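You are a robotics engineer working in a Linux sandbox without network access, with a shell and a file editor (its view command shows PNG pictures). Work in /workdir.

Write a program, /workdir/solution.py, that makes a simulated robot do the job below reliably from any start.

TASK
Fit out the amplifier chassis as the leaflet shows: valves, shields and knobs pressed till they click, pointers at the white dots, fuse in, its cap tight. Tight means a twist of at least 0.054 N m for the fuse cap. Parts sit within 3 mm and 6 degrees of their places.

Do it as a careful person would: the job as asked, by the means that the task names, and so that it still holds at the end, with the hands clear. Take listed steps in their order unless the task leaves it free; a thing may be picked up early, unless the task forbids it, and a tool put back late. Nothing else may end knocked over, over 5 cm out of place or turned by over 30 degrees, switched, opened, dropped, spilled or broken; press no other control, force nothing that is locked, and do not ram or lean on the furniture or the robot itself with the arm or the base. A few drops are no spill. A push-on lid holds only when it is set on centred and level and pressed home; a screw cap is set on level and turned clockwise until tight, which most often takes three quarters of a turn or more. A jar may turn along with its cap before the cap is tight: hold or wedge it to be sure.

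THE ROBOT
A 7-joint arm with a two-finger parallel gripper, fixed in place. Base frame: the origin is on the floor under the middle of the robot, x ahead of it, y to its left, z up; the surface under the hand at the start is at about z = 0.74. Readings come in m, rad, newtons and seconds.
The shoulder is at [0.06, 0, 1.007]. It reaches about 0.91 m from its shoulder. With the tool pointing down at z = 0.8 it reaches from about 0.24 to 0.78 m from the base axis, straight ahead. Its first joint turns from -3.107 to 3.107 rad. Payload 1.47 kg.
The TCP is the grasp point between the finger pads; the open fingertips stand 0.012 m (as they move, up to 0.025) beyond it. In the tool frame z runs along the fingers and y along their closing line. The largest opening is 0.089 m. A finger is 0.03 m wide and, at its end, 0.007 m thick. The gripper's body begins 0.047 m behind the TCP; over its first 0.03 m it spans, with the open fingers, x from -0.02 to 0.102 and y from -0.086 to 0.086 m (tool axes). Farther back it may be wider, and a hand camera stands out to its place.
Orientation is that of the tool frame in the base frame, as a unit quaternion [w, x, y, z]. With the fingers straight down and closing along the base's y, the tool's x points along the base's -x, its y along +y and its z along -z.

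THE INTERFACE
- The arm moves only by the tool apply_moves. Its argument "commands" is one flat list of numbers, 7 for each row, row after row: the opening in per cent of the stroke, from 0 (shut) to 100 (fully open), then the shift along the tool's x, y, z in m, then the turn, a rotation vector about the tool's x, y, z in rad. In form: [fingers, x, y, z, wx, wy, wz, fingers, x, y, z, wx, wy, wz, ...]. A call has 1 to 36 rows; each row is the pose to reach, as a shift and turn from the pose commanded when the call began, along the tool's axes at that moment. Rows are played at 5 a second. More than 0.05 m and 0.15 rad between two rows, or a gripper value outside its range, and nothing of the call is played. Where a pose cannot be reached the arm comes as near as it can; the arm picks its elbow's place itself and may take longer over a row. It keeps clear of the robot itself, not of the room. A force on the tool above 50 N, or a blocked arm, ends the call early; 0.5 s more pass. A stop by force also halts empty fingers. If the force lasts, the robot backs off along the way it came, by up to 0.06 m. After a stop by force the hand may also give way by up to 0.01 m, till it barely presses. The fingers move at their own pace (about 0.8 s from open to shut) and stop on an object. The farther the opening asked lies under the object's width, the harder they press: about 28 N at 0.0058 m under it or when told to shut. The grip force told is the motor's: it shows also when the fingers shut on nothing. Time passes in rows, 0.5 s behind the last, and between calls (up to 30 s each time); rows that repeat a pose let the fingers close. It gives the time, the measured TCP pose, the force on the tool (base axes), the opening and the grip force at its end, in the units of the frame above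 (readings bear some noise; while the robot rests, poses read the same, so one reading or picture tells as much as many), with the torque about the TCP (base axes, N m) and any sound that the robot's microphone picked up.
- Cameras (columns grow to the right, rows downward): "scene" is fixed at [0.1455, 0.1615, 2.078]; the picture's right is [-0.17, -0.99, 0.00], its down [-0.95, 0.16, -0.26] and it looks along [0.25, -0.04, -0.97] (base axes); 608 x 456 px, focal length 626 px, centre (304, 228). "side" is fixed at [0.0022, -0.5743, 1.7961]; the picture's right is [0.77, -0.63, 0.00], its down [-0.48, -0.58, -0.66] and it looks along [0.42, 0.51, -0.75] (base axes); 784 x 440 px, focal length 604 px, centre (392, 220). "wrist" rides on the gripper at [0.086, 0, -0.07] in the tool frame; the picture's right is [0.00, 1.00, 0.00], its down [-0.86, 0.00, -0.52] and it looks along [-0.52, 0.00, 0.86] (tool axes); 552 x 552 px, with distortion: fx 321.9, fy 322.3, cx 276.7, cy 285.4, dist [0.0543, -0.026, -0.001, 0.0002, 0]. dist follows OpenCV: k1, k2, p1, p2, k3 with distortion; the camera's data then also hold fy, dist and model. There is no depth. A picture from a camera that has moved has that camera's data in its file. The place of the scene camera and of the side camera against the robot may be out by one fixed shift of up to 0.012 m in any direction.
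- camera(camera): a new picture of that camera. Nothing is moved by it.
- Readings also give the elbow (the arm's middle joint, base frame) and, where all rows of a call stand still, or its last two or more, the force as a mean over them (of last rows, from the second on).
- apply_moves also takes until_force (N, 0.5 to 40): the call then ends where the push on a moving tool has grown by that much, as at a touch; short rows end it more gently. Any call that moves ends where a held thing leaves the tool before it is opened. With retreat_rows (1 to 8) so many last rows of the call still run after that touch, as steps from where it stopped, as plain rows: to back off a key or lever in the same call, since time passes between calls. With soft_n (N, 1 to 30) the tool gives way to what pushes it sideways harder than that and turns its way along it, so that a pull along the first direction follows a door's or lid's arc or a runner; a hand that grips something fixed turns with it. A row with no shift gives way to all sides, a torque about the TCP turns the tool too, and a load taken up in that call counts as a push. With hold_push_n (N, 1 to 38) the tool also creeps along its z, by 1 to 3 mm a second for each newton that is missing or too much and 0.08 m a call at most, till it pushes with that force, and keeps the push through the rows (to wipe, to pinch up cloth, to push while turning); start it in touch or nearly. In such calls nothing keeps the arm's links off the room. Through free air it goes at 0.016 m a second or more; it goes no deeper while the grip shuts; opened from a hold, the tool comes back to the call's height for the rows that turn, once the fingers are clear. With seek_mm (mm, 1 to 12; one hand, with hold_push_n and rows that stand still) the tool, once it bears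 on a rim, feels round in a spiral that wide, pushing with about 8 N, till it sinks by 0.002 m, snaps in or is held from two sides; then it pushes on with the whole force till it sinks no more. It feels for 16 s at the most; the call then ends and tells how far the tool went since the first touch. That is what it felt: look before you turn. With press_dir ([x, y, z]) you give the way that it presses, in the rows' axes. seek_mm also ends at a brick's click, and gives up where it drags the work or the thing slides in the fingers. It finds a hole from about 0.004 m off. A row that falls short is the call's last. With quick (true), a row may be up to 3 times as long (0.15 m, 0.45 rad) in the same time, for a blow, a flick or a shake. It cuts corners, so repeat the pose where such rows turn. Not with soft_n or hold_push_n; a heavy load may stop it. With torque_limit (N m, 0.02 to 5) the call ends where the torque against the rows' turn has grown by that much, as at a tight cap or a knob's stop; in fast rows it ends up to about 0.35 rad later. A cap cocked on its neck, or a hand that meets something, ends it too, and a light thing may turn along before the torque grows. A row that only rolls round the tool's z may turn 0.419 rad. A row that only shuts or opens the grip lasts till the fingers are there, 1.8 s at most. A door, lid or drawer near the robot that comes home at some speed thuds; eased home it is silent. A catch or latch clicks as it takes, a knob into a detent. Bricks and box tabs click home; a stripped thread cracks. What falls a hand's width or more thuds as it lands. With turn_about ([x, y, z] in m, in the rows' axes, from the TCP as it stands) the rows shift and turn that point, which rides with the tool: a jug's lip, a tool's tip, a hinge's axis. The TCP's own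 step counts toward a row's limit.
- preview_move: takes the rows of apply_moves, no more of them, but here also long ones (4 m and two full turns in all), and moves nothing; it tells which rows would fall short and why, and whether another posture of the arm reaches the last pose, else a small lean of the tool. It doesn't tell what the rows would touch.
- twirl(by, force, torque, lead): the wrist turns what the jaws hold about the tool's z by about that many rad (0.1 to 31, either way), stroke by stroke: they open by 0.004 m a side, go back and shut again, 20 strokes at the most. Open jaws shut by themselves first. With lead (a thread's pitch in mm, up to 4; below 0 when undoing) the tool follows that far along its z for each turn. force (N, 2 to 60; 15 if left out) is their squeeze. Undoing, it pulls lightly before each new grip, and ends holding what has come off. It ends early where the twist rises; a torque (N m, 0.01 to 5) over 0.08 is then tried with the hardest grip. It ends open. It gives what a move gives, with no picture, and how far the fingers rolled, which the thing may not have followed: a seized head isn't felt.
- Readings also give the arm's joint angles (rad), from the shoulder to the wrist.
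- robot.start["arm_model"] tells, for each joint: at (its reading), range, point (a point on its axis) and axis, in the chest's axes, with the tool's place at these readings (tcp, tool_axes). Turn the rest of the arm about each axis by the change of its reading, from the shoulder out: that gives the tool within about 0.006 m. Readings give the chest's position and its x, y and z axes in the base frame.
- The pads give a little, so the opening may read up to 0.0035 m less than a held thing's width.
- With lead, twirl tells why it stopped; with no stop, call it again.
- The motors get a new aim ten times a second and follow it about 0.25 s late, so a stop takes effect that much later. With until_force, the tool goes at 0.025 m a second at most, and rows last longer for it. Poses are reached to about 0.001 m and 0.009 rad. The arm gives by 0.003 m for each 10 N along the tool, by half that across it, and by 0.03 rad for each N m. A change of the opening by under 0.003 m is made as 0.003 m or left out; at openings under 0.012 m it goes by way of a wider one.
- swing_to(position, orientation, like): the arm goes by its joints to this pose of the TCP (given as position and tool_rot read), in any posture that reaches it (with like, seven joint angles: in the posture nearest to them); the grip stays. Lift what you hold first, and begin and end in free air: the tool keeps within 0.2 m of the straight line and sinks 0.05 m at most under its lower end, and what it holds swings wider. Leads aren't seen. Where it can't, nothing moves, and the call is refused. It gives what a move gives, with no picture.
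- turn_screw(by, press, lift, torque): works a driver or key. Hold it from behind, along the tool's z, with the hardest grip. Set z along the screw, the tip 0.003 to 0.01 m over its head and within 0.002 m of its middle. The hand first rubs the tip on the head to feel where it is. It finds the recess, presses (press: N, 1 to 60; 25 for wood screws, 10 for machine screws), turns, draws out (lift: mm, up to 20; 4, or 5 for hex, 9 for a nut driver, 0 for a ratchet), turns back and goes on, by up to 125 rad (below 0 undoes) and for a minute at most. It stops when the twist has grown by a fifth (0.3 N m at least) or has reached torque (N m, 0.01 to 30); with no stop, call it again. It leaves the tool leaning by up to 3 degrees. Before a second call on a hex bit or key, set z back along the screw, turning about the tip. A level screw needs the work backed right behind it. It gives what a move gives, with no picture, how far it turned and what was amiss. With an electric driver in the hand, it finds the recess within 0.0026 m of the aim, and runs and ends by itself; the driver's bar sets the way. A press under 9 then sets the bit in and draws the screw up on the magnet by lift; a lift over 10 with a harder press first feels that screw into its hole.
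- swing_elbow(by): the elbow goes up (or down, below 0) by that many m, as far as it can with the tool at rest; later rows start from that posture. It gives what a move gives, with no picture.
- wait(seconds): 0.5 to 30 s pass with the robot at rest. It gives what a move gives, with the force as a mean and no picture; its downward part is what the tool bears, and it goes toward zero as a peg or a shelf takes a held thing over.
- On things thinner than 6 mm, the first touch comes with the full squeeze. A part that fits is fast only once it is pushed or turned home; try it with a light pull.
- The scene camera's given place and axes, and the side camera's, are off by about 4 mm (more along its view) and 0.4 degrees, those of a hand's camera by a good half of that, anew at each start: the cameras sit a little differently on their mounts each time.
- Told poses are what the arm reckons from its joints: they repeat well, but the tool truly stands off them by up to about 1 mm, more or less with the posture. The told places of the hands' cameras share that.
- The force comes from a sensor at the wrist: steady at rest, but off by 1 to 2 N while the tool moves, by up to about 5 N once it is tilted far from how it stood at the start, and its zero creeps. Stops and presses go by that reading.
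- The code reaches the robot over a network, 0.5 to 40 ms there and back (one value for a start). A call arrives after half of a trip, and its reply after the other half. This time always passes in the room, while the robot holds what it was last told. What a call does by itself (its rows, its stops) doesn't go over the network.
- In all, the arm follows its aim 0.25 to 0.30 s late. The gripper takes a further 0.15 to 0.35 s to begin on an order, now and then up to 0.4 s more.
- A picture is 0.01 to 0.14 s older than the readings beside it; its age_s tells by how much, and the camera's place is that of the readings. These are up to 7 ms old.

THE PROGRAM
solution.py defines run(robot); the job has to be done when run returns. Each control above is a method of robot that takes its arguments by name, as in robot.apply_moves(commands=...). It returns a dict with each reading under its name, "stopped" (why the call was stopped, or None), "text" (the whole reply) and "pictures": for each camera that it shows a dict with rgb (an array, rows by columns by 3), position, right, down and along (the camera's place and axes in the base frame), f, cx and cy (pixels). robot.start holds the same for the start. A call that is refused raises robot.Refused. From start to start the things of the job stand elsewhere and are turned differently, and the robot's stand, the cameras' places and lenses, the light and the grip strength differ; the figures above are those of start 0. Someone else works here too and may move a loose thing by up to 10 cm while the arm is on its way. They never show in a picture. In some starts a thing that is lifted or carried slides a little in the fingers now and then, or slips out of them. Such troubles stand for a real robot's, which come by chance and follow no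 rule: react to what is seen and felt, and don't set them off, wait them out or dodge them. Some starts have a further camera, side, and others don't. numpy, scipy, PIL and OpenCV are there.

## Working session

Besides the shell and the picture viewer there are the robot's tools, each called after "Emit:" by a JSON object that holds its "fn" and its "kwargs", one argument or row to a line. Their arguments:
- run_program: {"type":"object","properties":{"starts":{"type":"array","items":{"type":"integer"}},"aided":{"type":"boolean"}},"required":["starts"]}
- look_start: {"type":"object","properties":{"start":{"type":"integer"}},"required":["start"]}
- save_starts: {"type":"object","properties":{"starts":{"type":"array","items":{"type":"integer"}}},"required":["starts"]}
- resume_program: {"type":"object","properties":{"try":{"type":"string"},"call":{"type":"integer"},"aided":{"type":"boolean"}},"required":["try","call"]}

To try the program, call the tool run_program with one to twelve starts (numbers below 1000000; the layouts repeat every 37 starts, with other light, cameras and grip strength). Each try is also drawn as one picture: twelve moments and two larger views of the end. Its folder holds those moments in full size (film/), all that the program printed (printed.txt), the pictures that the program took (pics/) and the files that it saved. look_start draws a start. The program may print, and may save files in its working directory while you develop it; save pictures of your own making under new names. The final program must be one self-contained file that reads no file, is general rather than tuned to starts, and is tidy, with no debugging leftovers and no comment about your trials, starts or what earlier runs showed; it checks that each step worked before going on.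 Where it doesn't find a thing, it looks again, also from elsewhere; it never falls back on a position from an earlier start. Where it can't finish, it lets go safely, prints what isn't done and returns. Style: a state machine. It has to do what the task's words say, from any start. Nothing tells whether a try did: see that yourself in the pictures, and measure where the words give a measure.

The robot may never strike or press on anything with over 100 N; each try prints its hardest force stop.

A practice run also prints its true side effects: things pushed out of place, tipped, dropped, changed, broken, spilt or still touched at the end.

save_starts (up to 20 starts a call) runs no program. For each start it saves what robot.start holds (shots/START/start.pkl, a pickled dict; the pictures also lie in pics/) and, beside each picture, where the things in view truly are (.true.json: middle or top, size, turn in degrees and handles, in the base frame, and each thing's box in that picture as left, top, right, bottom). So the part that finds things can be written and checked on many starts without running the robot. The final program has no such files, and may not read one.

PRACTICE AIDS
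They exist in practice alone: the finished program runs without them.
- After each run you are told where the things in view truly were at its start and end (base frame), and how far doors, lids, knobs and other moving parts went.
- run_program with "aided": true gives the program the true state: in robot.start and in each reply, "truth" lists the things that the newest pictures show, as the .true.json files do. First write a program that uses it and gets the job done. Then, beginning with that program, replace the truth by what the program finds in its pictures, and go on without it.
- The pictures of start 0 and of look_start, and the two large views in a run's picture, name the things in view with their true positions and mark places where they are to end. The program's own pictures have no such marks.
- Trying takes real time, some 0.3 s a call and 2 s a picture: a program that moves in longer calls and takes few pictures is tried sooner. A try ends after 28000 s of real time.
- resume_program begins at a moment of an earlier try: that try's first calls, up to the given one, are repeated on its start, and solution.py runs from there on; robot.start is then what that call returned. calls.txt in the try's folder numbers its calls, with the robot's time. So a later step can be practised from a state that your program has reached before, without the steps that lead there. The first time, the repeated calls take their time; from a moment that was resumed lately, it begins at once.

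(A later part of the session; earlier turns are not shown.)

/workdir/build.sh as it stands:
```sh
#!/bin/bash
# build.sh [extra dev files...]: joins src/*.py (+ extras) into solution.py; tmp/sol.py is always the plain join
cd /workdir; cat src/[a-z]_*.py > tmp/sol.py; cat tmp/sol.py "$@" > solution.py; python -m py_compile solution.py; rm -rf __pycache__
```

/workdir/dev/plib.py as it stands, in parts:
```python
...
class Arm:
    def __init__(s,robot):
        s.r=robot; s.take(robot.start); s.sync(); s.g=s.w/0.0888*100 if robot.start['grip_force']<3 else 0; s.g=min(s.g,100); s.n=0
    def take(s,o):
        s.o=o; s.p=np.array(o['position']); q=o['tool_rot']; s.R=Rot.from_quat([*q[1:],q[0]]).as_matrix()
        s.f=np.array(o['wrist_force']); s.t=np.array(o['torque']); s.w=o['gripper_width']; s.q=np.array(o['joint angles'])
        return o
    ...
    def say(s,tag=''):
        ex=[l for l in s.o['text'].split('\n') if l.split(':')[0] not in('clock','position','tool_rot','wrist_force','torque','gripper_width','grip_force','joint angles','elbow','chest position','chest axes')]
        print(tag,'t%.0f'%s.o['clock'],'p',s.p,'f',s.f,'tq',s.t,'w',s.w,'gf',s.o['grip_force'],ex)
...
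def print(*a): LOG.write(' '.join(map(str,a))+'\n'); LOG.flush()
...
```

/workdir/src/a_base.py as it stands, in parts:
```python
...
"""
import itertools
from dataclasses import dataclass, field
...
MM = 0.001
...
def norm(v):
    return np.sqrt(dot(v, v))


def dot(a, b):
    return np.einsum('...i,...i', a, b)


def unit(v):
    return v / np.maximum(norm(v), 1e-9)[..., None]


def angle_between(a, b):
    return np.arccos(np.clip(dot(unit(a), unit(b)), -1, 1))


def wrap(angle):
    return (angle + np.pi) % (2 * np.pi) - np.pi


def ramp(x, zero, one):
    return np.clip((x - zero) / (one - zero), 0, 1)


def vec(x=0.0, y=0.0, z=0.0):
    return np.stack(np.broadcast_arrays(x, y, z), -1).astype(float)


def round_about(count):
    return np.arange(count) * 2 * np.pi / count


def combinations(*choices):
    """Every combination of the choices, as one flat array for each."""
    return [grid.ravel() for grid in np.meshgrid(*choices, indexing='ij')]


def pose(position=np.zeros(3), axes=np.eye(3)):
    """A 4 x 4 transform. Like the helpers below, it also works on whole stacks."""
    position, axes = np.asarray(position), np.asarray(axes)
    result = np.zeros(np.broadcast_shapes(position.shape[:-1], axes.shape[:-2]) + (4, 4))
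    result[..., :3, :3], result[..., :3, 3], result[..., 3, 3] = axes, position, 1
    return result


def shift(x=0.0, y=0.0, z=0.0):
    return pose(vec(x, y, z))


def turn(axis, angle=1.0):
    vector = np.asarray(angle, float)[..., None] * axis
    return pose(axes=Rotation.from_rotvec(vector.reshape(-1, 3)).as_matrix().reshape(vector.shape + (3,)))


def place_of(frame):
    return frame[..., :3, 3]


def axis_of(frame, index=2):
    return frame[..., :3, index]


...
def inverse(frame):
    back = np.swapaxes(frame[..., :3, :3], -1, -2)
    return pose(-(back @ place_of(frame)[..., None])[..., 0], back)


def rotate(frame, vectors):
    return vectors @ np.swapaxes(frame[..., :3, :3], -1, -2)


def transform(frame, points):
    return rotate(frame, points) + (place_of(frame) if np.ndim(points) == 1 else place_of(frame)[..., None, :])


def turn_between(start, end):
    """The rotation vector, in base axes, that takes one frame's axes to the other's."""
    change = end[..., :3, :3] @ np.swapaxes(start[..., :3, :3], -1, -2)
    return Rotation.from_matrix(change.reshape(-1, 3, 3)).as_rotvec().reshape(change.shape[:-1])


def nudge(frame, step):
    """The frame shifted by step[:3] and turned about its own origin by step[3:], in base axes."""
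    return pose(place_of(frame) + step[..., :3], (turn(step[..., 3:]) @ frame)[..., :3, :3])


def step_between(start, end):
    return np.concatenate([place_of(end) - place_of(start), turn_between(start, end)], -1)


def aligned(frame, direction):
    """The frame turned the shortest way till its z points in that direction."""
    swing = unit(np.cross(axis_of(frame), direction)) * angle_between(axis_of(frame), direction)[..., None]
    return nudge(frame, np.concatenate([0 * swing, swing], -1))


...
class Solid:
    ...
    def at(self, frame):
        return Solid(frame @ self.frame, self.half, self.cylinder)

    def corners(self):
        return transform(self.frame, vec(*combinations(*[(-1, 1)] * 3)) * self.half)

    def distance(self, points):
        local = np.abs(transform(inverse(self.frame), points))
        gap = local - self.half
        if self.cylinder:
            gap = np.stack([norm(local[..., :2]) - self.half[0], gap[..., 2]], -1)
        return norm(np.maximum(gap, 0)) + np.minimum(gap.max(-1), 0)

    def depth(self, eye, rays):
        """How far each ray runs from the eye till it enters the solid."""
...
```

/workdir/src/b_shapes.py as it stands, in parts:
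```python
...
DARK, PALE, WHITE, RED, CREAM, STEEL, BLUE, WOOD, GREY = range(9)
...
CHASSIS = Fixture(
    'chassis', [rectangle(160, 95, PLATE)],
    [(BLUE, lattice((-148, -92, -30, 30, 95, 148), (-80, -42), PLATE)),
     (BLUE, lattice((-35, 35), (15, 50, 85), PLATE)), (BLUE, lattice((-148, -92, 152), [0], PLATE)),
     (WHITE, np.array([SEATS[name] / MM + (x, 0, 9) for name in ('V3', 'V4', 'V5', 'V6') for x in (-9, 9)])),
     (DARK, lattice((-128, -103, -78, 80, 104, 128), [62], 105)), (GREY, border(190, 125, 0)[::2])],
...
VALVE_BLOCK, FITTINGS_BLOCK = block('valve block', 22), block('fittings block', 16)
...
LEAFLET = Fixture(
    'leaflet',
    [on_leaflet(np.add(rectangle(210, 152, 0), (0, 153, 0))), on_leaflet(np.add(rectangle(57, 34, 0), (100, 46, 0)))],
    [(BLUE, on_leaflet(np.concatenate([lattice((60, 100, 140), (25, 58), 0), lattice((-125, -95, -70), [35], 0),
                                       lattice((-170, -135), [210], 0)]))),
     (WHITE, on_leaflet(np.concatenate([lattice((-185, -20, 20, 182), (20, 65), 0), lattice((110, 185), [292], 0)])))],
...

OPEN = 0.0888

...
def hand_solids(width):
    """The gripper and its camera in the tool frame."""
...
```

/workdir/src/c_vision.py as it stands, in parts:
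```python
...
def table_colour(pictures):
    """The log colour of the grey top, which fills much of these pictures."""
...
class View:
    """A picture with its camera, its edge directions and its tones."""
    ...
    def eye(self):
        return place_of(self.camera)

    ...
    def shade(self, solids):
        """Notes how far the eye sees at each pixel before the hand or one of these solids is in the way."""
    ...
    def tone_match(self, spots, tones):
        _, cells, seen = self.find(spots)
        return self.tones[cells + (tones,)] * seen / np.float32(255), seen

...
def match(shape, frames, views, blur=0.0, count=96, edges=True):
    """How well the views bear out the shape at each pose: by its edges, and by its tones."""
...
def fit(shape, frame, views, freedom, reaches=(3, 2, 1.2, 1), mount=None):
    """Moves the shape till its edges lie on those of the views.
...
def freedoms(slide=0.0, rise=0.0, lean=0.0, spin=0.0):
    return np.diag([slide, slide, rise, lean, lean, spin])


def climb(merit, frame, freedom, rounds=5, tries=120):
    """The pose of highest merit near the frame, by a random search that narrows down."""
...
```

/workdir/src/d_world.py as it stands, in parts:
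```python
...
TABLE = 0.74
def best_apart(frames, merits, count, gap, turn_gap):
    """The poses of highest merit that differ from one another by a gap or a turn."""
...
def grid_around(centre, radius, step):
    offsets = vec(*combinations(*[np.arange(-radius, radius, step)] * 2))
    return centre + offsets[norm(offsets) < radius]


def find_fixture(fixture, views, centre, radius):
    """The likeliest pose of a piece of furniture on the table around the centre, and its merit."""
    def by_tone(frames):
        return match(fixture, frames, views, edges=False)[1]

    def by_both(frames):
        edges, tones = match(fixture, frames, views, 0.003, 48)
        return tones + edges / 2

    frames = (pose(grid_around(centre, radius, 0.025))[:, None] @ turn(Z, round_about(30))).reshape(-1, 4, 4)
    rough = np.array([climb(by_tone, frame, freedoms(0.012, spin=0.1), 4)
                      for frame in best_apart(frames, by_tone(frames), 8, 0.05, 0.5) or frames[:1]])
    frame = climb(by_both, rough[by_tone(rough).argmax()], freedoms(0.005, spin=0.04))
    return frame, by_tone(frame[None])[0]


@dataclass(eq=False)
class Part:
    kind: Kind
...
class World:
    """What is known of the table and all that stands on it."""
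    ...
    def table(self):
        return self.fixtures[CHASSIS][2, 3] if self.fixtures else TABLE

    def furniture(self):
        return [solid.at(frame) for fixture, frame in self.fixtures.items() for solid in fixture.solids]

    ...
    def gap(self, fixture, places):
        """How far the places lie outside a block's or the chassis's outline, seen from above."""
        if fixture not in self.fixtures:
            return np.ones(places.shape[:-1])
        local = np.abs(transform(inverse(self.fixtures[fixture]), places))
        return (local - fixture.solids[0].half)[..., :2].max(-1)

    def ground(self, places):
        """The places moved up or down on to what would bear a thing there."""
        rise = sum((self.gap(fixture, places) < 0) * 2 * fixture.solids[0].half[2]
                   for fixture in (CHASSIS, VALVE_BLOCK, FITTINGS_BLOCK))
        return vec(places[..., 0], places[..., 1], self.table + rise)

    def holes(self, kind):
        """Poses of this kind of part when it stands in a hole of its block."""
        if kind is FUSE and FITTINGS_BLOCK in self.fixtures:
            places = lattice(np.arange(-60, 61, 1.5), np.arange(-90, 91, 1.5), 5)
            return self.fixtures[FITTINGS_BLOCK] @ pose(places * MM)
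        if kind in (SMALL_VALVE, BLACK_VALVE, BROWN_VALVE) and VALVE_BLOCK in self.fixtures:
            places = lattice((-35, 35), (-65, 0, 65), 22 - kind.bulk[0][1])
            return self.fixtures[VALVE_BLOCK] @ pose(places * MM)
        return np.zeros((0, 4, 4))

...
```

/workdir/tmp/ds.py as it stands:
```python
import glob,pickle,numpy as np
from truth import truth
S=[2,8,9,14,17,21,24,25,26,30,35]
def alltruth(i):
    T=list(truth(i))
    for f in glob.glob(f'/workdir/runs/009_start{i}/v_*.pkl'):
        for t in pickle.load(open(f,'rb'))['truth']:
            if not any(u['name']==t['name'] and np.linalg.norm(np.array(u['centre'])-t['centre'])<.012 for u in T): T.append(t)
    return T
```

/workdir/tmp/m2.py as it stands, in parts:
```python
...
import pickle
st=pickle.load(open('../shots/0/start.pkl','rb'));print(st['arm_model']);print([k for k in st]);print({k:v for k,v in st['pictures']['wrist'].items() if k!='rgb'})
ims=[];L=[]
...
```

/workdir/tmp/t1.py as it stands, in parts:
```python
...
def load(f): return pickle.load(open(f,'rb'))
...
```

```bash
cd /workdir/src && cat > e_arm.py <<'E'
# ----------------------------------------------------------------------------------------- arm

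DOWN = turn(Y, np.pi)


class Trouble(Exception):
    """A step did not go as planned."""


class Kinematics:
    """The arm's joints, for telling beforehand what it can reach and how it will give."""

    STIFFNESS = np.array([1500, 1500, 1000, 1000, 1000, 800, 800])

    def __init__(self, start):
        model = start['arm_model']
        chest = pose(start['chest position'], np.transpose(start['chest axes']))
        self.points, self.axes = transform(chest, np.array(model['point'])), unit(rotate(chest, np.array(model['axis'])))
        self.tool = chest @ pose(model['tcp'], np.transpose(model['tool_axes']))
        self.rest, self.limits, self.shoulder = np.array(model['at']), np.array(model['range']).T, self.points[1]

    def chain(self, joints):
        """The joints' places and axes, and the tool's pose, for a stack of joint angles."""
        motion, points, axes = np.tile(np.eye(4), (len(joints), 1, 1)), [], []
        for point, axis, angles in zip(self.points, self.axes, (joints - self.rest).T):
            points.append(transform(motion, point))
            axes.append(rotate(motion, axis))
            motion = motion @ pose(point) @ turn(axis, angles) @ pose(-point)
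        return np.stack(points, 1), np.stack(axes, 1), motion @ self.tool

    def solve(self, frames):
        """Elbow-up joint angles for a stack of tool poses, and their ease: 0 out of reach, 1 comfortable."""
        joints = np.tile([0, 0.3, 0, 1.6, 0, 1.3, 0], (len(frames), 1))
        joints[:, 0] = self.bearing(place_of(frames) - 0.25 * axis_of(frames))
        for _ in range(14):
            points, axes, tool = self.chain(joints)
            miss = np.hstack([place_of(frames) - place_of(tool), 0.3 * np.cross(axis_of(tool), axis_of(frames))])
            rates = np.concatenate([np.cross(axes, place_of(tool)[:, None] - points), 0.3 * axes], -1)
            rates[:, 2] = 0
            step = np.linalg.solve(rates @ rates.swapaxes(1, 2) + 1e-5 * np.eye(7), rates @ miss[..., None])[..., 0]
            joints[:, :6] += step[:, :6] / np.maximum(abs(step[:, :6]).max(1, keepdims=True) / 0.4, 1)
            joints[:, 3] = np.minimum(joints[:, 3], 2.55)
        joints[:, 6] = np.arctan2(dot(axis_of(frames, 0), axis_of(tool, 1)), dot(axis_of(frames, 0), axis_of(tool, 0)))
        room = np.minimum(joints - self.limits[0], self.limits[1] - joints).min(1)
        ease = np.min([ramp(room, 0.3, 0.7), ramp(joints[:, 5], 0.3, 0.7), ramp(joints[:, 3], 2.7, 2.3),
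                       ramp(joints[:, 3], 0.45, 0.8), ramp(abs(joints[:, 4]), 2.0, 1.4)], 0)
        return joints, ease * (norm(miss) < 0.5 * MM)

    def links(self, joints):
        """Points along the middle of the wrist and the forearm."""
        points, axes, tool = self.chain(joints)
        return np.stack([place_of(tool) - axis_of(tool) * back for back in (0.18, 0.22, 0.25)]
                        + [points[:, 5] - axes[:, 4] * back for back in (0, 0.07, 0.14, 0.21, 0.28)], 1)

    def give(self, joints):
        """The matrix that tells how far the tool yields to a force, in m/N."""
        points, axes, tool = (column[0] for column in self.chain(joints[None]))
        rates, own = np.cross(axes, place_of(tool) - points), tool[:3, :3]
        return rates.T / self.STIFFNESS @ rates + own * (0.2 * MM, 0.2 * MM, 0.3 * MM) @ own.T

    def bearing(self, places):
        return np.arctan2(places[..., 1] - self.shoulder[1], places[..., 0] - self.shoulder[0])

    def to_polar(self, frame, wrist):
        """(bearing, radius, height, two leans, roll) of a tool pose, with the roll wound like the wrist joint."""
        bearing = self.bearing(place_of(frame))
        local = turn(Z, -bearing) @ frame
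        upright = aligned(local, -Z)
        roll = -np.arctan2(upright[1, 0], upright[0, 0])
        return np.array([bearing, norm((place_of(frame) - self.shoulder)[:2]), frame[2, 3],
                         *turn_between(upright, local)[:2], wrist + wrap(roll - wrist)])

    def from_polar(self, polar):
        bearing, radius, height, lean_x, lean_y, roll = np.moveaxis(np.asarray(polar), -1, 0)
        return (shift(*self.shoulder[:2]) @ turn(Z, bearing) @ shift(radius, 0, height)
                @ turn(vec(lean_x, lean_y)) @ DOWN @ turn(Z, roll + np.pi))


class Arm:
    """Moves the tool in straight lines, and keeps track of the pose that the robot was last told."""

    def __init__(self, robot):
        self.robot, self.kinematics = robot, Kinematics(robot.start)
        self.read(robot.start)
        self.aim, self.opening = self.tool, self.width

    def read(self, reply):
        self.tool = pose(reply['position'], Rotation.from_quat(np.roll(reply['tool_rot'], -1)).as_matrix())
        self.joints, self.force = np.array(reply['joint angles']), np.array(reply['wrist_force'])
        self.width, self.squeeze, self.reply = reply['gripper_width'], reply['grip_force'], reply
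        self.sounds = ' '.join(line for line in reply['text'].splitlines() if line.startswith('heard'))
        return reply['stopped']

    def perform(self, control, **arguments):
        """Runs one of the robot's own routines, which leave the tool where they see fit."""
        stopped = self.read(getattr(self.robot, control)(**arguments))
        self.aim = self.tool
        return stopped

    def play(self, frames, **options):
        """Takes the tool through these poses. Tells whether a touch, if one is asked for, ended it."""
        for batch in np.array_split(frames, (len(frames) + 19) // 20):
            rows = step_between(np.eye(4), inverse(self.aim) @ batch)
            rows = np.insert(rows, 0, np.clip(100 * self.opening / OPEN, 0, 100), axis=1)
            stopped = self.read(self.robot.apply_moves(commands=rows.ravel().tolist(), **options))
            if stopped and options and 'as was asked' in stopped:
                way = step_between(self.aim, batch[-1])
                share = dot(place_of(self.tool) - place_of(self.aim), way[:3]) / max(dot(way[:3], way[:3]), 1e-9)
                self.aim = nudge(self.aim, way * np.clip(share, 0, 1))
                return True
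            self.aim = batch[-1]
            if stopped or 'out of reach' in self.reply['text']:
                self.aim = self.tool
                raise Trouble(stopped or 'a pose was out of reach')
        return False

    def line(self, goal, stride=0.02, **options):
        way = step_between(self.aim, goal)
        count = int(max(norm(way[:3]) / stride, norm(way[3:]) / 0.12)) + 1
        return self.play(nudge(self.aim, np.linspace(0, 1, count + 1)[1:, None] * way), **options)

    def rise(self, height, stride=0.02):
        self.line(shift(z=height) @ self.aim, stride)

    def feel(self, goal, force=3.0, stride=0.004):
        """Moves toward the goal and tells whether something was touched on the way."""
        return self.line(goal, stride, until_force=force)

    def trim(self):
        """In free air the tool is where it was told to be, but for noise: this keeps the two in step."""
        self.aim = nudge(self.aim, 0.4 * step_between(self.aim, self.tool))

    def jaws(self, opening):
        self.opening = min(opening, OPEN)
        self.play(np.array([self.aim] * 2))


E
cat > f_plan.py <<'E'
# ------------------------------------------------------------------------------------ planning

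FAR = 0.025
CRUISE = 0.162


def skin(solid, spacing):
    """Points all over a solid's faces."""
    points = vec(*combinations(*(np.linspace(-half, half, int(2 * half / spacing) + 2) for half in solid.half)))
    points = points[(abs(points) >= solid.half).any(1)]
    if solid.cylinder:
        points[:, :2] /= np.maximum(norm(points[:, :2]) / solid.half[0], 1)[:, None]
    return transform(solid.frame, points)


@functools.cache
def hand_skin(millimetres):
    return np.concatenate([skin(solid, max(0.004, -0.13 * solid.frame[2, 3]))
                           for solid in hand_solids(millimetres * MM)]).astype(np.float32)


def hand_points(width):
    return hand_skin(round(width / MM))


def clearance(frames, points, solids):
    """For each pose, the least distance from the points that ride with it to the solids, up to FAR."""
    points = transform(frames.astype(np.float32), points)
    gaps = np.full(points.shape[:-1], FAR)
    x, y, z = np.ascontiguousarray(np.moveaxis(points, -1, 0))
    least, most = vec(x.min(), y.min(), z.min()), vec(x.max(), y.max(), z.max())
    for solid in solids:
        low, high = solid.corners().min(0) - FAR, solid.corners().max(0) + FAR
        if (low < most).all() and (high > least).all():
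            near = np.nonzero((z < high[2]) & (x > low[0]) & (x < high[0]) & (y > low[1]) & (y < high[1]))
            gaps[near] = np.minimum(gaps[near], solid.distance(points[near]))
    return gaps.min(-1)


def lowest(frames, points):
    return (frames[..., 2, :3] @ points.T).min(-1) + frames[..., 2, 3]


class Planner:
    """Chooses poses and paths that the arm can reach and that keep clear of the known world."""

    def __init__(self, kinematics, world):
        self.kinematics, self.world = kinematics, world

    def ease(self, frames):
        """As Kinematics.solve tells it, but 0 also where the wrist or forearm would touch something."""
        joints, ease = self.kinematics.solve(frames)
        links = self.kinematics.links(joints)
        for solid in self.world.solids():
            ease *= solid.distance(links).min(1) > 0.065
        return ease

    def above(self, frames, points):
        """The poses raised till the hand and its load pass over everything but the leaflet."""
        return shift(z=np.maximum(self.world.table + CRUISE - lowest(frames, points), 0)) @ frames

    def route(self, start, wrist, goal, points):
        """Poses that lead from one raised pose to another, round the leaflet if need be."""
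        kinematics = self.kinematics
        ends = np.array([kinematics.to_polar(start, wrist),
                         kinematics.to_polar(goal, kinematics.solve(goal[None])[0][0, 6])])
        needed = min(0.012, clearance(np.array([start, goal]), points, self.world.solids()).min() - 2 * MM)
        for height, radius in ((0, 1), (0, 0.6), (0.25, 0.6), (0, 0.5), (0.25, 0.5), (0.33, 0.6), (0.33, 0.5), (0.4, 0.42)):
            vias = ends.copy()
            vias[:, 1], vias[:, 2] = np.minimum(ends[:, 1], radius), np.maximum(ends[:, 2], self.world.table + height)
            legs = []
            for a, b in itertools.pairwise([ends[0], *vias, ends[1]]):
                fine = kinematics.from_polar(np.linspace(a, b, 21))
                steps = step_between(fine[:-1], fine[1:]) * 20
                count = int(np.ceil(max(norm(steps[:, :3]).max() / 0.04, norm(steps[:, 3:]).max() / 0.14) - 1e-3))
                legs.append(np.linspace(a, b, count + 1)[1:])
            path = self.above(kinematics.from_polar(np.concatenate(legs + [ends[1:]])), points)
            bad = (self.ease(path) == 0) | (clearance(path, points, self.world.solids()) < needed)
            if not bad[np.argmin(bad):].any():
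                return path
        raise Trouble('no clear way for the arm')

    def viewpoint(self, target, direction, start, wrist, without=None, remove=0.2):
        """A tool pose from which the camera sees the target from about that direction, or None."""
        yaw, lean_x, lean_y, right, down, far = combinations(
            round_about(20), (-0.3, 0, 0.3), (-0.3, 0, 0.3, 0.55), (-0.4, 0, 0.4), (-0.55, -0.3, -0.05), (1, 1.2, 1.45, 1.75))
        frames = turn(Z, yaw) @ DOWN @ turn(vec(lean_x, lean_y))
        back = -(frames[:, :3, :3] @ rotate(LENS, unit(vec(right, down, 1)))[..., None])[..., 0]
        frames[:, :3, 3] = target + back * (remove * far)[:, None] - rotate(frames, place_of(LENS))
        roll = wrap(self.kinematics.bearing(place_of(frames)) - yaw - np.pi)
        cost = (4 * angle_between(back, direction) + 1.2 * far + np.hypot(lean_x, lean_y) + 0.8 * abs(right)
                + abs(down + 0.25) + 0.15 * abs(roll - wrist) + norm(place_of(frames) - place_of(start)))
        solids, points = self.world.solids(without), hand_points(OPEN)
        usable = (lowest(frames, points) > self.world.table + CRUISE) & (abs(roll) < 2.6)
        for solid in solids:
            usable &= solid.depth(target, back) > remove * far
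        frames = frames[usable][np.argsort(cost[usable])]
        for batch in np.array_split(frames, len(frames) // 100 + 1) if len(frames) else ():
            batch = batch[self.ease(batch) > 0.3]
            batch = batch[clearance(batch, points, solids) > 0.02] if len(batch) else batch
            if len(batch):
                return batch[0]
        return None


E
sed -i 's/^import itertools/import functools\nimport itertools/' a_base.py
sed -i 's/^OPEN = 0.0888/OPEN = 0.0888\nLENS = shift(0.0856, 0, -0.0697) @ turn(Y, -0.543) @ turn(Z, np.pi \/ 2)/' b_shapes.py
cat > g_eyes.py <<'E'
# ------------------------------------------------------------------------------------- looking

class Observer:
    """Takes the hand camera about and keeps the world up to date with what it sees."""

    def __init__(self, robot):
        self.robot, self.arm, self.world = robot, Arm(robot), World()
        self.planner = Planner(self.arm.kinematics, self.world)
        self.mount, self.grey = np.eye(4), None

    def travel(self, goal, load=np.zeros((0, 3), np.float32)):
        """Goes straight up, then across to the pose above the goal."""
        points = np.concatenate([hand_points(self.arm.width), hand_points(self.arm.opening), load])
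        raised = self.planner.above(self.arm.aim, points)
        if raised[2, 3] > self.arm.aim[2, 3] + 0.005:
            self.arm.line(raised, 0.03)
        self.arm.play(self.planner.route(raised, self.arm.joints[6], self.planner.above(goal, points), points))
        self.arm.trim()

    def picture(self, camera='wrist'):
        picture = self.robot.camera(camera=camera)['pictures'][camera]
        return dict(picture, tool=self.arm.tool, width=self.arm.width)

    def view(self, picture):
        hand = [solid.at(picture['tool']) for solid in hand_solids(picture['width'])]
        return View(picture, self.grey, self.mount, hand).shade(self.world.furniture())

    def look_at(self, target, direction, **options):
        """A list with one view of the target from about that direction, or none if it cannot be had."""
        goal = self.planner.viewpoint(target, direction, self.arm.aim, self.arm.joints[6], **options)
        if goal is None:
            return []
        self.arm.opening = OPEN
        self.travel(goal)
        return [self.view(self.picture())]

    def bearing_of_work(self):
        """The direction in which the cameras see most of the chassis's blue."""
        kinematics = self.arm.kinematics
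        places = grid_around(vec(*kinematics.shoulder[:2], TABLE + 0.05), 0.8, 0.01)
        blue = np.zeros(len(places))
        for picture in (self.picture('scene'), self.picture()):
            blue += View(picture, table_colour([picture])).shade([]).tone_match(places, BLUE)[0] > 0.8
        bearings, present = kinematics.bearing(places), kinematics.bearing(place_of(self.arm.tool))
        return present + np.median(wrap(bearings[blue > 0] - present)) if blue.any() else present

    def sweep(self, middle, span):
        """Pictures from high above the leaflet, along an arc over the table."""
        kinematics, pictures = self.arm.kinematics, []
        bearings = middle + np.linspace(-span, span, int(2 * span / 0.3) + 1)
        side = 1.0 if self.arm.joints[6] > 0 else -1.0
        for bearing in bearings[::1 if kinematics.bearing(place_of(self.arm.tool)) < middle else -1]:
            self.travel(kinematics.from_polar([bearing + 0.05 * side, 0.55, TABLE + 0.325, -0.3 * side, 0, 1.57 * side]))
            pictures.append(self.picture())
        return pictures

    def find_furniture(self, span=0.8):
        pictures = self.sweep(self.bearing_of_work(), span)
        self.grey = table_colour(pictures)
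        views, world = [self.view(picture) for picture in pictures], self.world
        scene = self.picture('scene')
        scene = View(scene, table_colour([scene]))
        centre = vec(*views[len(views) // 2].eye[:2], TABLE)
        for fixture in (CHASSIS, FITTINGS_BLOCK, VALVE_BLOCK, LEAFLET):
            sources = [view.shade(world.furniture()) for view in views + [scene] * (fixture is LEAFLET)]
            frame, merit = world.find_fixture(fixture, sources, centre, 0.5)
            if merit < 0.5:
                raise Trouble(f'the {fixture.name} was not found')
            world.fixtures[fixture], centre = frame, place_of(world.fixtures.get(CHASSIS, frame))
        world.tell_blocks_apart(views)
        return views


E
python - <<'E'
s=open('d_world.py').read()
a=s.index('def find_fixture');b=s.index('@dataclass(eq=False)\nclass Part')
s=s[:a]+s[b:]
s=s.replace('''    def holes(self, kind):''','''    def find_fixture(self, fixture, views, centre, radius):
        """The likeliest pose of a piece of furniture on the table around the centre, and its merit."""
        def by_tone(frames):
            return match(fixture, frames, views, edges=False)[1]

        def by_both(frames):
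            edges, tones = match(fixture, frames, views, 0.003, 48)
            return tones + edges

        places = grid_around(centre, radius, 0.025)
        for other in {CHASSIS, VALVE_BLOCK, FITTINGS_BLOCK} - {fixture}:
            places = places[self.gap(other, places) > 0.05]
        frames = (pose(places)[:, None] @ turn(Z, round_about(30))).reshape(-1, 4, 4)
        if fixture is LEAFLET:
            frames = frames[dot(axis_of(frames, 1), place_of(frames)) > 0]
        rough = np.array([climb(by_tone, frame, freedoms(0.012, spin=0.1), 4)
                          for frame in best_apart(frames, by_tone(frames), 8, 0.05, 0.5) or frames[:1]])
        frame = climb(by_both, rough[by_tone(rough).argmax()], freedoms(0.006, spin=0.04))
        return frame, by_tone(frame[None])[0]

    def tell_blocks_apart(self, views):
        """The blocks differ in height; the valves belong in the taller one."""
        views = [view.shade([]) for view in views]

        def top(fixture):
            frame = fit(fixture, self.fixtures[fixture], views, freedoms(0.005, 0.01, 0, 0.04), (4, 3, 2, 1))[0]
            return frame[2, 3] + 2 * fixture.solids[0].half[2]

        low, high = (self.fixtures[fixture] for fixture in sorted((FITTINGS_BLOCK, VALVE_BLOCK), key=top))
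        self.fixtures.update({FITTINGS_BLOCK: low, VALVE_BLOCK: high})

    def holes(self, kind):''')
open('d_world.py','w').write(s)
E
cd .. && cat > dev/hook.py <<'E'
# ---- dev hook
import pickle as _pk, time as _t, traceback as _tb
np.set_printoptions(precision=2,suppress=True,linewidth=200)
_LOG=open('log.txt','w');_N={'pic':0,'call':0,'clock':0}
def log(*a): _LOG.write('[%d c%d p%d] '%(_N['clock'],_N['call'],_N['pic'])+' '.join(map(str,a))+'\n'); _LOG.flush()
TRUTH=[]
_pic=Observer.picture
def _picture(self,camera='wrist'):
    o=self.robot.camera(camera=camera);_N['call']+=1
    d=dict(o['pictures'][camera],tool=self.arm.tool,width=self.arm.width)
    TRUTH[:]=o.get('truth') or []
    e=dict(d,truth=o.get('truth'),cam=camera,q=self.arm.joints);e['rgb']=cv2.imencode('.jpg',d['rgb'][...,::-1],[cv2.IMWRITE_JPEG_QUALITY,98,cv2.IMWRITE_JPEG_SAMPLING_FACTOR,cv2.IMWRITE_JPEG_SAMPLING_FACTOR_444])[1]
    _N['pic']+=1;_pk.dump(e,open('v%03d.pkl'%_N['pic'],'wb'));return d
Observer.picture=_picture
_read=Arm.read
_MV=open('moves.txt','w')
def _rd(self,reply):
    r=_read(self,reply);_N['clock']=reply['clock'];_N['call']+=hasattr(self,'aim')
    ex=[l for l in reply['text'].split('\n') if l.split(':')[0] not in('clock','position','tool_rot','wrist_force','torque','gripper_width','grip_force','joint angles','elbow','chest position','chest axes','mean force',"joints allow a turn about the tool's z of")]
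    _MV.write(f"c{_N['call']} t{reply['clock']:.1f} p{place_of(self.tool)*1000} f{self.force} tq{reply['torque']} w{self.width*1000:.1f} g{self.squeeze} q{self.joints} {[e[:160] if 'as was asked' not in e else 'touch' for e in ex]}\n");_MV.flush()
    return r
Arm.read=_rd
E
cat > dev/q1.py <<'E'
def run(robot):
    o=Observer(robot);w=o.world
    try:
        o.find_furniture();log('fix',{f.name:(place_of(x)*1000,np.degrees(np.arctan2(x[1,0],x[0,0]))) for f,x in w.fixtures.items()})
        _pk.dump({f.name:x for f,x in w.fixtures.items()},open('fix.pkl','wb'))
        def blockviews(fx):
            F=w.fixtures[fx]
            for x,y in ((85,-115),(90,0),(85,115),(-85,115),(-90,0),(-85,-115)):
                t=transform(F,vec(x,y,12)*MM);t[2]=w.ground(t)[2]+.012
                v=o.look_at(t,Z+.3*unit(rotate(F,vec(x,y))),remove=.23);log(fx.name,len(v),o.arm.joints)
        first=sorted((VALVE_BLOCK,FITTINGS_BLOCK),key=lambda f:norm(place_of(w.fixtures[f])-place_of(o.arm.tool)))
        blockviews(first[0])
        F=w.fixtures[CHASSIS]
        for x,d in ((-.06,(-.6,-.3)),(0,(0,-.8)),(.06,(.6,-.3)),(.06,(0,0)),(0,(0,.6)),(-.06,(0,0))):
            v=o.look_at(transform(F,vec(x,-.02,.06)),rotate(F,vec(*d,1)));log('chassis',len(v),o.arm.joints)
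        blockviews(first[1])
        a=o.arm;o.travel(a.kinematics.from_polar([a.kinematics.bearing(place_of(a.tool)),.45,1.0,0,0,0]))
        q=a.kinematics.solve(a.aim[None])[0][0];log('ik',q,a.joints)
        a.perform('swing_to',position=a.reply['position'],orientation=a.reply['tool_rot'],like=q.tolist());log('swung',a.joints)
    except Exception: log(_tb.format_exc())
E
./build.sh dev/hook.py dev/q1.py; cd tmp; python - <<'E'
from t1 import *
st=load('../shots/3/start.pkl');a=Kinematics(st)
T=pose(st['position'],Rotation.from_quat(np.roll(st['tool_rot'],-1)).as_matrix())
print(st['joint angles'],a.solve(T[None]));p=a.to_polar(T,st['joint angles'][6]);print(p,abs(a.from_polar(p)-T).max())
for r in (.2,.25,.3,.5,.68,.7,.71,.72):
  F=a.from_polar([[0,r,.77,0,0,1],[0,r,.92,0,0,1],[0,r,.77,.78,0,1],[0,r,.77,0,.78,1],[0,r,.77,0,-.78,1]]);q,e=a.solve(F);print(r,e,q[0],q[2],q[4])
for side in (1,-1):
  F=a.from_polar([0.05*side,.55,1.065,-.3*side,0,1.57*side]);print((F@LENS)[:3,2:].T)
v=View(st['pictures']['wrist'],np.zeros(3));print(step_between(LENS,inverse(T)@v.told)*1000,len(hand_points(.03)))
w=World();P=Planner(a,w);t=time.time();g=P.viewpoint(vec(.5,.2,.75),Z,T,1.);print(g,time.time()-t);print(len(P.route(T,st['joint angles'][6],g,hand_points(OPEN))),time.time()-t)
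E
```

```text
[1.108, -0.328, 0.026, 2.07, 0.009, 1.4, -2.011] (array([[ 1.14, -0.33,  0.  ,  2.07,  0.  ,  1.4 , -2.  ]]), array([1.]))
[ 1.14  0.38  1.07  0.    0.   -2.  ] 1.1122815923855028e-16
0.2 [0.   0.   0.   0.44 0.  ] [-0.   -2.86  0.    2.55  0.    2.27  1.32] [-0.68 -0.37  0.    2.55  0.7   1.16  0.12] [-0.   -3.65  0.    2.55 -0.    2.36  1.42]
0.25 [0.  0.  0.  0.9 0. ] [-0.   -1.93  0.    2.55  0.    1.4   1.26] [-0.52  0.01  0.    2.55  0.83  1.   -0.06] [-0.   -3.68  0.    2.55 -0.    1.67  1.79]
0.3 [0. 0. 0. 1. 0.] [-0.   -0.45  0.    2.55  0.    0.57  1.05] [-0.43  0.17  0.    2.55  0.88  0.98 -0.13] [-0.   -3.21  0.    2.55 -0.    0.49  2.  ]
0.5 [0.76 1.   1.   1.   0.  ] [-0.    0.41  0.    2.12  0.    0.61  1.  ] [-0.28  0.6   0.    1.92  0.87  1.09  0.11] [-0.    0.52  0.    2.55 -0.   -0.77  1.  ]
0.68 [1. 1. 1. 0. 0.] [-0.    0.97  0.    1.15  0.    1.02  1.  ] [-0.24  1.2   0.    0.86  0.77  1.38  0.49] [-0.    0.79  0.    1.94 -0.   -0.37  1.  ]
0.7 [1.   0.55 0.   0.   0.  ] [-0.    1.08  0.    0.96  0.    1.11  1.  ] [-0.24  1.47  0.    0.38  0.75  1.54  0.64] [-0.    0.83  0.    1.85 -0.   -0.32  1.  ]
0.71 [1. 0. 0. 0. 0.] [-0.    1.15  0.    0.83  0.    1.17  1.  ] [-0.24  1.62  0.    0.12  0.74  1.62  0.6 ] [-0.    0.85  0.    1.81 -0.   -0.3   1.  ]
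0.72 [0.55 0.   0.   0.   0.  ] [-0.    1.25  0.    0.64  0.    1.25  1.  ] [-0.24  1.59  0.    0.16  0.74  1.6   0.59] [-0.    0.88  0.    1.76 -0.   -0.27  1.  ]
[[-0.01  0.24 -0.97]
 [ 0.61 -0.03  1.16]]
[[-0.01 -0.24 -0.97]
 [ 0.61  0.03  1.16]]
[-0.   -0.3   0.1  -1.17 -1.64 -0.42] 2446
[[ 0.95 -0.31 -0.    0.43]
 [-0.31 -0.95  0.    0.22]
 [-0.    0.   -1.    0.92]
 [ 0.    0.    0.    1.  ]] 0.0970151424407959
26 0.10853052139282227
```

```bash
cd /workdir && python - <<'E'
s=open('src/e_arm.py').read()
s=s.replace("joints[:, 3] = np.minimum(joints[:, 3], 2.55)","joints[:, 3] = np.clip(joints[:, 3], 0.35, 3.1)")
s=s.replace("""ramp(room, 0.3, 0.7), ramp(joints[:, 5], 0.3, 0.7), ramp(joints[:, 3], 2.7, 2.3),
                       ramp(joints[:, 3], 0.45, 0.8), ramp(abs(joints[:, 4]), 2.0, 1.4)], 0)""","""ramp(room, 0.05, 0.3), ramp(joints[:, 3], 0.45, 0.8), ramp(abs(joints[:, 4]), 2.0, 1.4),
                       ramp(joints[:, 5], 0.2, 0.45), ramp(abs(joints[:, 6]), 2.75, 2.3)], 0)""")
open('src/e_arm.py','w').write(s)
E
./build.sh dev/hook.py dev/q1.py; cd tmp; python - <<'E'
from t1 import *
st=load('../shots/3/start.pkl');a=Kinematics(st)
for r in (.2,.25,.3,.4,.5):
  F=a.from_polar([[0,r,.77,0,0,1],[0,r,.92,0,0,1],[0,r,.77,.78,0,1],[0,r,.77,0,.78,1],[0,r,.77,0,-.78,1]]);q,e=a.solve(F);print(r,e,q[0],q[2],q[4])
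E
```

```text
0.2 [0.   0.72 0.91 1.   0.  ] [-0.   -0.55  0.    3.1   0.    0.49  1.  ] [-0.6  -0.04  0.    2.88  0.78  0.97 -0.28] [-0.   -3.76  0.    3.1  -0.    2.39  1.14]
0.25 [0.35 1.   1.   1.   0.  ] [-0.   -0.28  0.    3.02  0.    0.39  1.  ] [-0.5   0.07  0.    2.75  0.85  0.97 -0.22] [-0.    0.85  0.    3.1  -0.   -1.73  1.01]
0.3 [0.76 1.   1.   1.   0.  ] [-0.   -0.1   0.    2.85  0.    0.39  1.  ] [-0.43  0.17  0.    2.6   0.88  0.98 -0.17] [-0.    0.62  0.    3.1  -0.   -1.42  1.  ]
0.4 [1. 1. 1. 1. 0.] [-0.    0.17  0.    2.51  0.    0.47  1.  ] [-0.34  0.38  0.    2.29  0.89  1.02 -0.04] [-0.    0.48  0.    2.91 -0.   -1.03  1.  ]
0.5 [1. 1. 1. 1. 0.] [-0.    0.41  0.    2.12  0.    0.61  1.  ] [-0.28  0.6   0.    1.92  0.87  1.09  0.11] [-0.    0.53  0.    2.61 -0.   -0.77  1.  ]
```

Emit:
{"fn": "run_program", "kwargs": {
  "starts": [1,4],
  "aided": true
}}

```text
start 1: the program ran to its end; ended at 10 s after 11 calls; force stops 0; side effects: none; picture: runs/010_start1/film.png
truly, at the start (base frame, m): amplifier chassis middle [0.353, 0.417, 0.796], turned -46.0 degrees; amplifier fuse middle [0.465, 0.192, 0.761], turned -41.0 degrees; small valve middle [0.267, 0.596, 0.75], turned -61.0 degrees; small valve middle [0.112, 0.616, 0.784], turned -41.0 degrees; small valve middle [0.189, 0.525, 0.751], turned 49.0 degrees; valve shield middle [0.549, 0.287, 0.787], turned -41.0 degrees; valve shield middle [0.601, 0.241, 0.787], turned -41.0 degrees; black output valve middle [0.154, 0.665, 0.795], turned -41.0 degrees; black output valve middle [0.07, 0.566, 0.795], turned -41.0 degrees; brown rectifier valve middle [0.165, 0.57, 0.792], turned -41.0 degrees; red knob middle [0.558, 0.192, 0.766], turned 9.0 degrees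; cream knob middle [0.483, 0.286, 0.751], turned 38.0 degrees; fuse cap middle [0.497, 0.093, 0.751], turned 70.0 degrees; fittings block middle [0.532, 0.216, 0.748], turned -41.0 degrees
truly, at the end (base frame, m): amplifier chassis middle [0.353, 0.417, 0.796], turned -46.0 degrees; amplifier fuse middle [0.465, 0.192, 0.761], turned -41.0 degrees; small valve middle [0.267, 0.596, 0.75], turned -61.0 degrees; small valve middle [0.112, 0.616, 0.784], turned -41.0 degrees; small valve middle [0.189, 0.525, 0.751], turned 49.0 degrees; valve shield middle [0.549, 0.287, 0.787], turned -41.0 degrees; valve shield middle [0.601, 0.241, 0.787], turned -41.0 degrees; black output valve middle [0.154, 0.665, 0.795], turned -41.0 degrees; black output valve middle [0.07, 0.566, 0.795], turned -41.0 degrees; brown rectifier valve middle [0.165, 0.57, 0.792], turned -41.0 degrees; red knob middle [0.558, 0.192, 0.766], turned 9.0 degrees; cream knob middle [0.483, 0.286, 0.751], turned 38.0 degrees; fuse cap middle [0.497, 0.093, 0.751], turned 70.0 degrees; amplifier leaflet middle [0.623, 0.576, 0.873], turned -54.0 degrees; valve block middle [0.139, 0.593, 0.751], turned -41.0 degrees; fittings block middle [0.532, 0.216, 0.748], turned -41.0 degrees

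start 4: the program ran to its end; ended at 85 s after 56 calls; force stops 0; side effects: none; picture: runs/010_start4/film.png
truly, at the start (base frame, m): amplifier chassis middle [0.434, 0.446, 0.796], turned 151.0 degrees; amplifier fuse middle [0.54, 0.207, 0.761], turned -47.0 degrees; small valve middle [0.261, 0.628, 0.784], turned -44.0 degrees; small valve middle [0.165, 0.629, 0.784], turned -44.0 degrees; small valve middle [0.171, 0.534, 0.784], turned -44.0 degrees; valve shield middle [0.596, 0.356, 0.754], turned 129.0 degrees; valve shield middle [0.681, 0.242, 0.787], turned -47.0 degrees; black output valve middle [0.21, 0.676, 0.795], turned -44.0 degrees; black output valve middle [0.066, 0.554, 0.755], turned -143.0 degrees; brown rectifier valve middle [0.216, 0.581, 0.792], turned -44.0 degrees; red knob middle [0.633, 0.198, 0.766], turned 3.0 degrees; cream knob middle [0.585, 0.249, 0.766], turned -117.0 degrees; fuse cap middle [0.588, 0.156, 0.767], turned -47.0 degrees; valve block middle [0.19, 0.605, 0.751], turned -44.0 degrees
truly, at the end (base frame, m): amplifier chassis middle [0.434, 0.446, 0.796], turned 151.0 degrees; amplifier fuse middle [0.54, 0.207, 0.761], turned -47.0 degrees; small valve middle [0.261, 0.628, 0.784], turned -44.0 degrees; small valve middle [0.165, 0.629, 0.784], turned -44.0 degrees; small valve middle [0.171, 0.534, 0.784], turned -44.0 degrees; valve shield middle [0.596, 0.356, 0.754], turned 129.0 degrees; valve shield middle [0.681, 0.242, 0.787], turned -47.0 degrees; black output valve middle [0.21, 0.676, 0.795], turned -44.0 degrees; black output valve middle [0.066, 0.554, 0.755], turned -143.0 degrees; brown rectifier valve middle [0.216, 0.581, 0.792], turned -44.0 degrees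; red knob middle [0.633, 0.198, 0.766], turned 3.0 degrees; cream knob middle [0.585, 0.249, 0.766], turned -117.0 degrees; fuse cap middle [0.588, 0.156, 0.767], turned -47.0 degrees; valve block middle [0.19, 0.605, 0.751], turned -44.0 degrees
```

```bash
cd /workdir/runs; tail -5 010_start1/log.txt; cut -c1-330 010_start1/moves.txt; cat 010_start4/log.txt; tail -2 010_start4/moves.txt
```

```text
    ~~~~~~~~~~~~~^^^^^^^^^^^^^^^^^^^^^^^^^^^^^^^^^^^^^^^^^^^^^^^^^^^^^^^^^^^^^^^^^^^^^^^^^^^^^^^^^^^^^^^^^^
  File "solution.py", line 869, in play
    raise Trouble(stopped or 'a pose was out of reach')
<run_path>.Trouble: a pose was out of reach

c0 t0.0 p[ 388.2   35.8 1087.3] f[0. 0. 0.] tq[0.0, 0.0, 0.0] w88.8 g0.1 q[ 1.39 -0.88 -0.78  2.12 -0.58  1.71 -2.4 ] []
c3 t3.4 p[ 608.7   28.4 1065. ] f[0.  0.1 0. ] tq[-0.02, 0.0, -0.01] w88.8 g0.1 q[ 2.16 -0.56 -1.88  1.44 -0.24  1.47 -1.38] []
c5 t5.3 p[ 571.5  200.3 1065. ] f[ 0.1  0.  -0.1] tq[-0.01, 0.02, 0.0] w88.8 g0.0 q[ 2.46 -0.58 -1.84  1.45 -0.27  1.47 -1.36] []
c7 t7.1 p[ 483.   350.6 1064.6] f[-0.1  0.3 -0.2] tq[-0.05, -0.01, 0.0] w88.8 g0.1 q[ 2.77 -0.62 -1.79  1.44 -0.31  1.48 -1.33] []
c9 t8.9 p[ 351.   465.7 1065.3] f[ 0.2 -0.1 -0.1] tq[0.0, 0.03, -0.01] w88.8 g0.0 q[ 3.06 -0.71 -1.68  1.44 -0.42  1.51 -1.26] []
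c11 t9.7 p[ 340.9  469.9 1064.5] f[-0.1  0.4  0.1] tq[-0.06, -0.01, 0.01] w88.8 g0.1 q[ 3.05 -0.74 -1.63  1.46 -0.46  1.5  -1.24] ['out of reach, approached as far as the arm can: row 1 (row 1: joint 1 at its end (1 is at the shoulder); short by 0.024 m and 0.052 rad)']
[12 c15 p9] fix {'chassis': (array([433.93, 443.57, 740.  ]), np.float64(150.54631641230029)), 'fittings block': (array([609.12, 220.64, 740.  ]), np.float64(-47.35843508480438)), 'valve block': (array([191.63, 603.68, 740.  ]), np.float64(-44.11968855417503)), 'leaflet': (array([608.9 , 634.95, 740.  ]), np.float64(-47.154358902719025))}
[28 c18 p10] fittings block 1 [ 1.12  0.45 -1.11  1.78  0.44  1.19  1.76]
[30 c20 p11] fittings block 1 [ 0.78  0.68 -0.76  1.31  0.46  1.33  0.96]
[32 c22 p12] fittings block 1 [ 0.48  0.99 -0.45  0.69  0.64  1.36  0.48]
[36 c24 p13] fittings block 1 [ 0.74  0.79 -0.37  0.98  0.27  1.41 -0.83]
[38 c26 p14] fittings block 1 [ 0.75  0.35 -0.3   1.65  0.11  1.15 -1.77]
[40 c28 p15] fittings block 1 [ 0.7   0.01 -0.26  2.08  0.01  1.05 -2.39]
[46 c31 p16] chassis 1 [ 0.92  0.82 -0.42  0.98  0.47  1.65  0.56]
[49 c33 p17] chassis 1 [ 1.03  0.84 -0.29  0.9   0.18  1.71 -0.15]
[52 c35 p18] chassis 1 [ 1.21  0.56 -0.17  1.39 -0.19  1.33 -1.08]
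[54 c37 p19] chassis 1 [ 1.03  0.29 -0.18  1.78  0.06  1.07 -1.06]
[57 c39 p20] chassis 1 [ 0.82  0.31 -0.09  1.7   0.03  1.13 -2.43]
[59 c41 p21] chassis 1 [ 0.74  0.78 -0.07  1.01  0.05  1.35 -2.47]
[62 c43 p22] valve block 1 [ 1.06 -0.24  0.03  2.43  0.22  0.69 -2.2 ]
[69 c46 p23] valve block 1 [ 1.23  0.39  0.03  1.57 -0.01  1.18  1.88]
[71 c48 p24] valve block 1 [ 1.13  0.83  0.1   0.87 -0.08  1.44  1.22]
[74 c50 p25] valve block 1 [ 1.23  0.87  0.29  0.99 -0.31  1.02  0.26]
[77 c52 p26] valve block 1 [ 1.16  0.75  0.5   1.09 -0.34  1.37 -0.59]
[79 c54 p27] valve block 1 [ 0.96  0.49  0.75  1.58 -0.35  1.21 -1.37]
[83 c55 p27] ik [ 1.56 -0.08  0.    2.04  0.    1.19  0.  ] [ 0.87 -0.1   0.66  2.04  0.07  1.19 -0.05]
[84 c56 p27] swung [ 1.54 -0.08  0.01  2.04  0.    1.19  0.  ]
c55 t83.2 p[  65.8  450.9 1000.7] f[-0.1  0.  -0.4] tq[0.0, 0.0, 0.0] w88.8 g0.0 q[ 0.87 -0.1   0.66  2.04  0.07  1.19 -0.05] []
c56 t84.8 p[  65.7  450.9 1001.1] f[-0.2 -0.1  0.1] tq[0.01, -0.03, 0.01] w88.8 g0.1 q[ 1.54 -0.08  0.01  2.04  0.    1.19  0.  ] []
```

```bash
cd /workdir && python - <<'E'
s=open('src/g_eyes.py').read()
s=s.replace("""        self.arm.play(self.planner.route(raised, self.arm.joints[6], self.planner.above(goal, points), points))
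        self.arm.trim()
""","""        self.raise_elbow(points)
        self.arm.play(self.planner.route(raised, self.arm.joints[6], self.planner.above(goal, points), points))
        self.arm.trim()
        self.raise_elbow(points)

    def raise_elbow(self, points):
        \"\"\"The elbow wanders as the tool moves; this brings it back to where the planner has it.\"\"\"
        arm = self.arm
        joints, ease = (column[0] for column in arm.kinematics.solve(arm.tool[None]))
        if ease > 0 and abs(joints - arm.joints).max() > 0.4:
            swept = arm.kinematics.chain(np.linspace(arm.joints, joints, 5))[2]
            if clearance(swept, points, self.world.solids()).min() > 0.012:
                arm.perform('swing_to', position=arm.reply['position'], orientation=arm.reply['tool_rot'],
                            like=joints.tolist())
""")
open('src/g_eyes.py','w').write(s)
E
./build.sh dev/hook.py dev/q1.py
```

```text
(no output)
```

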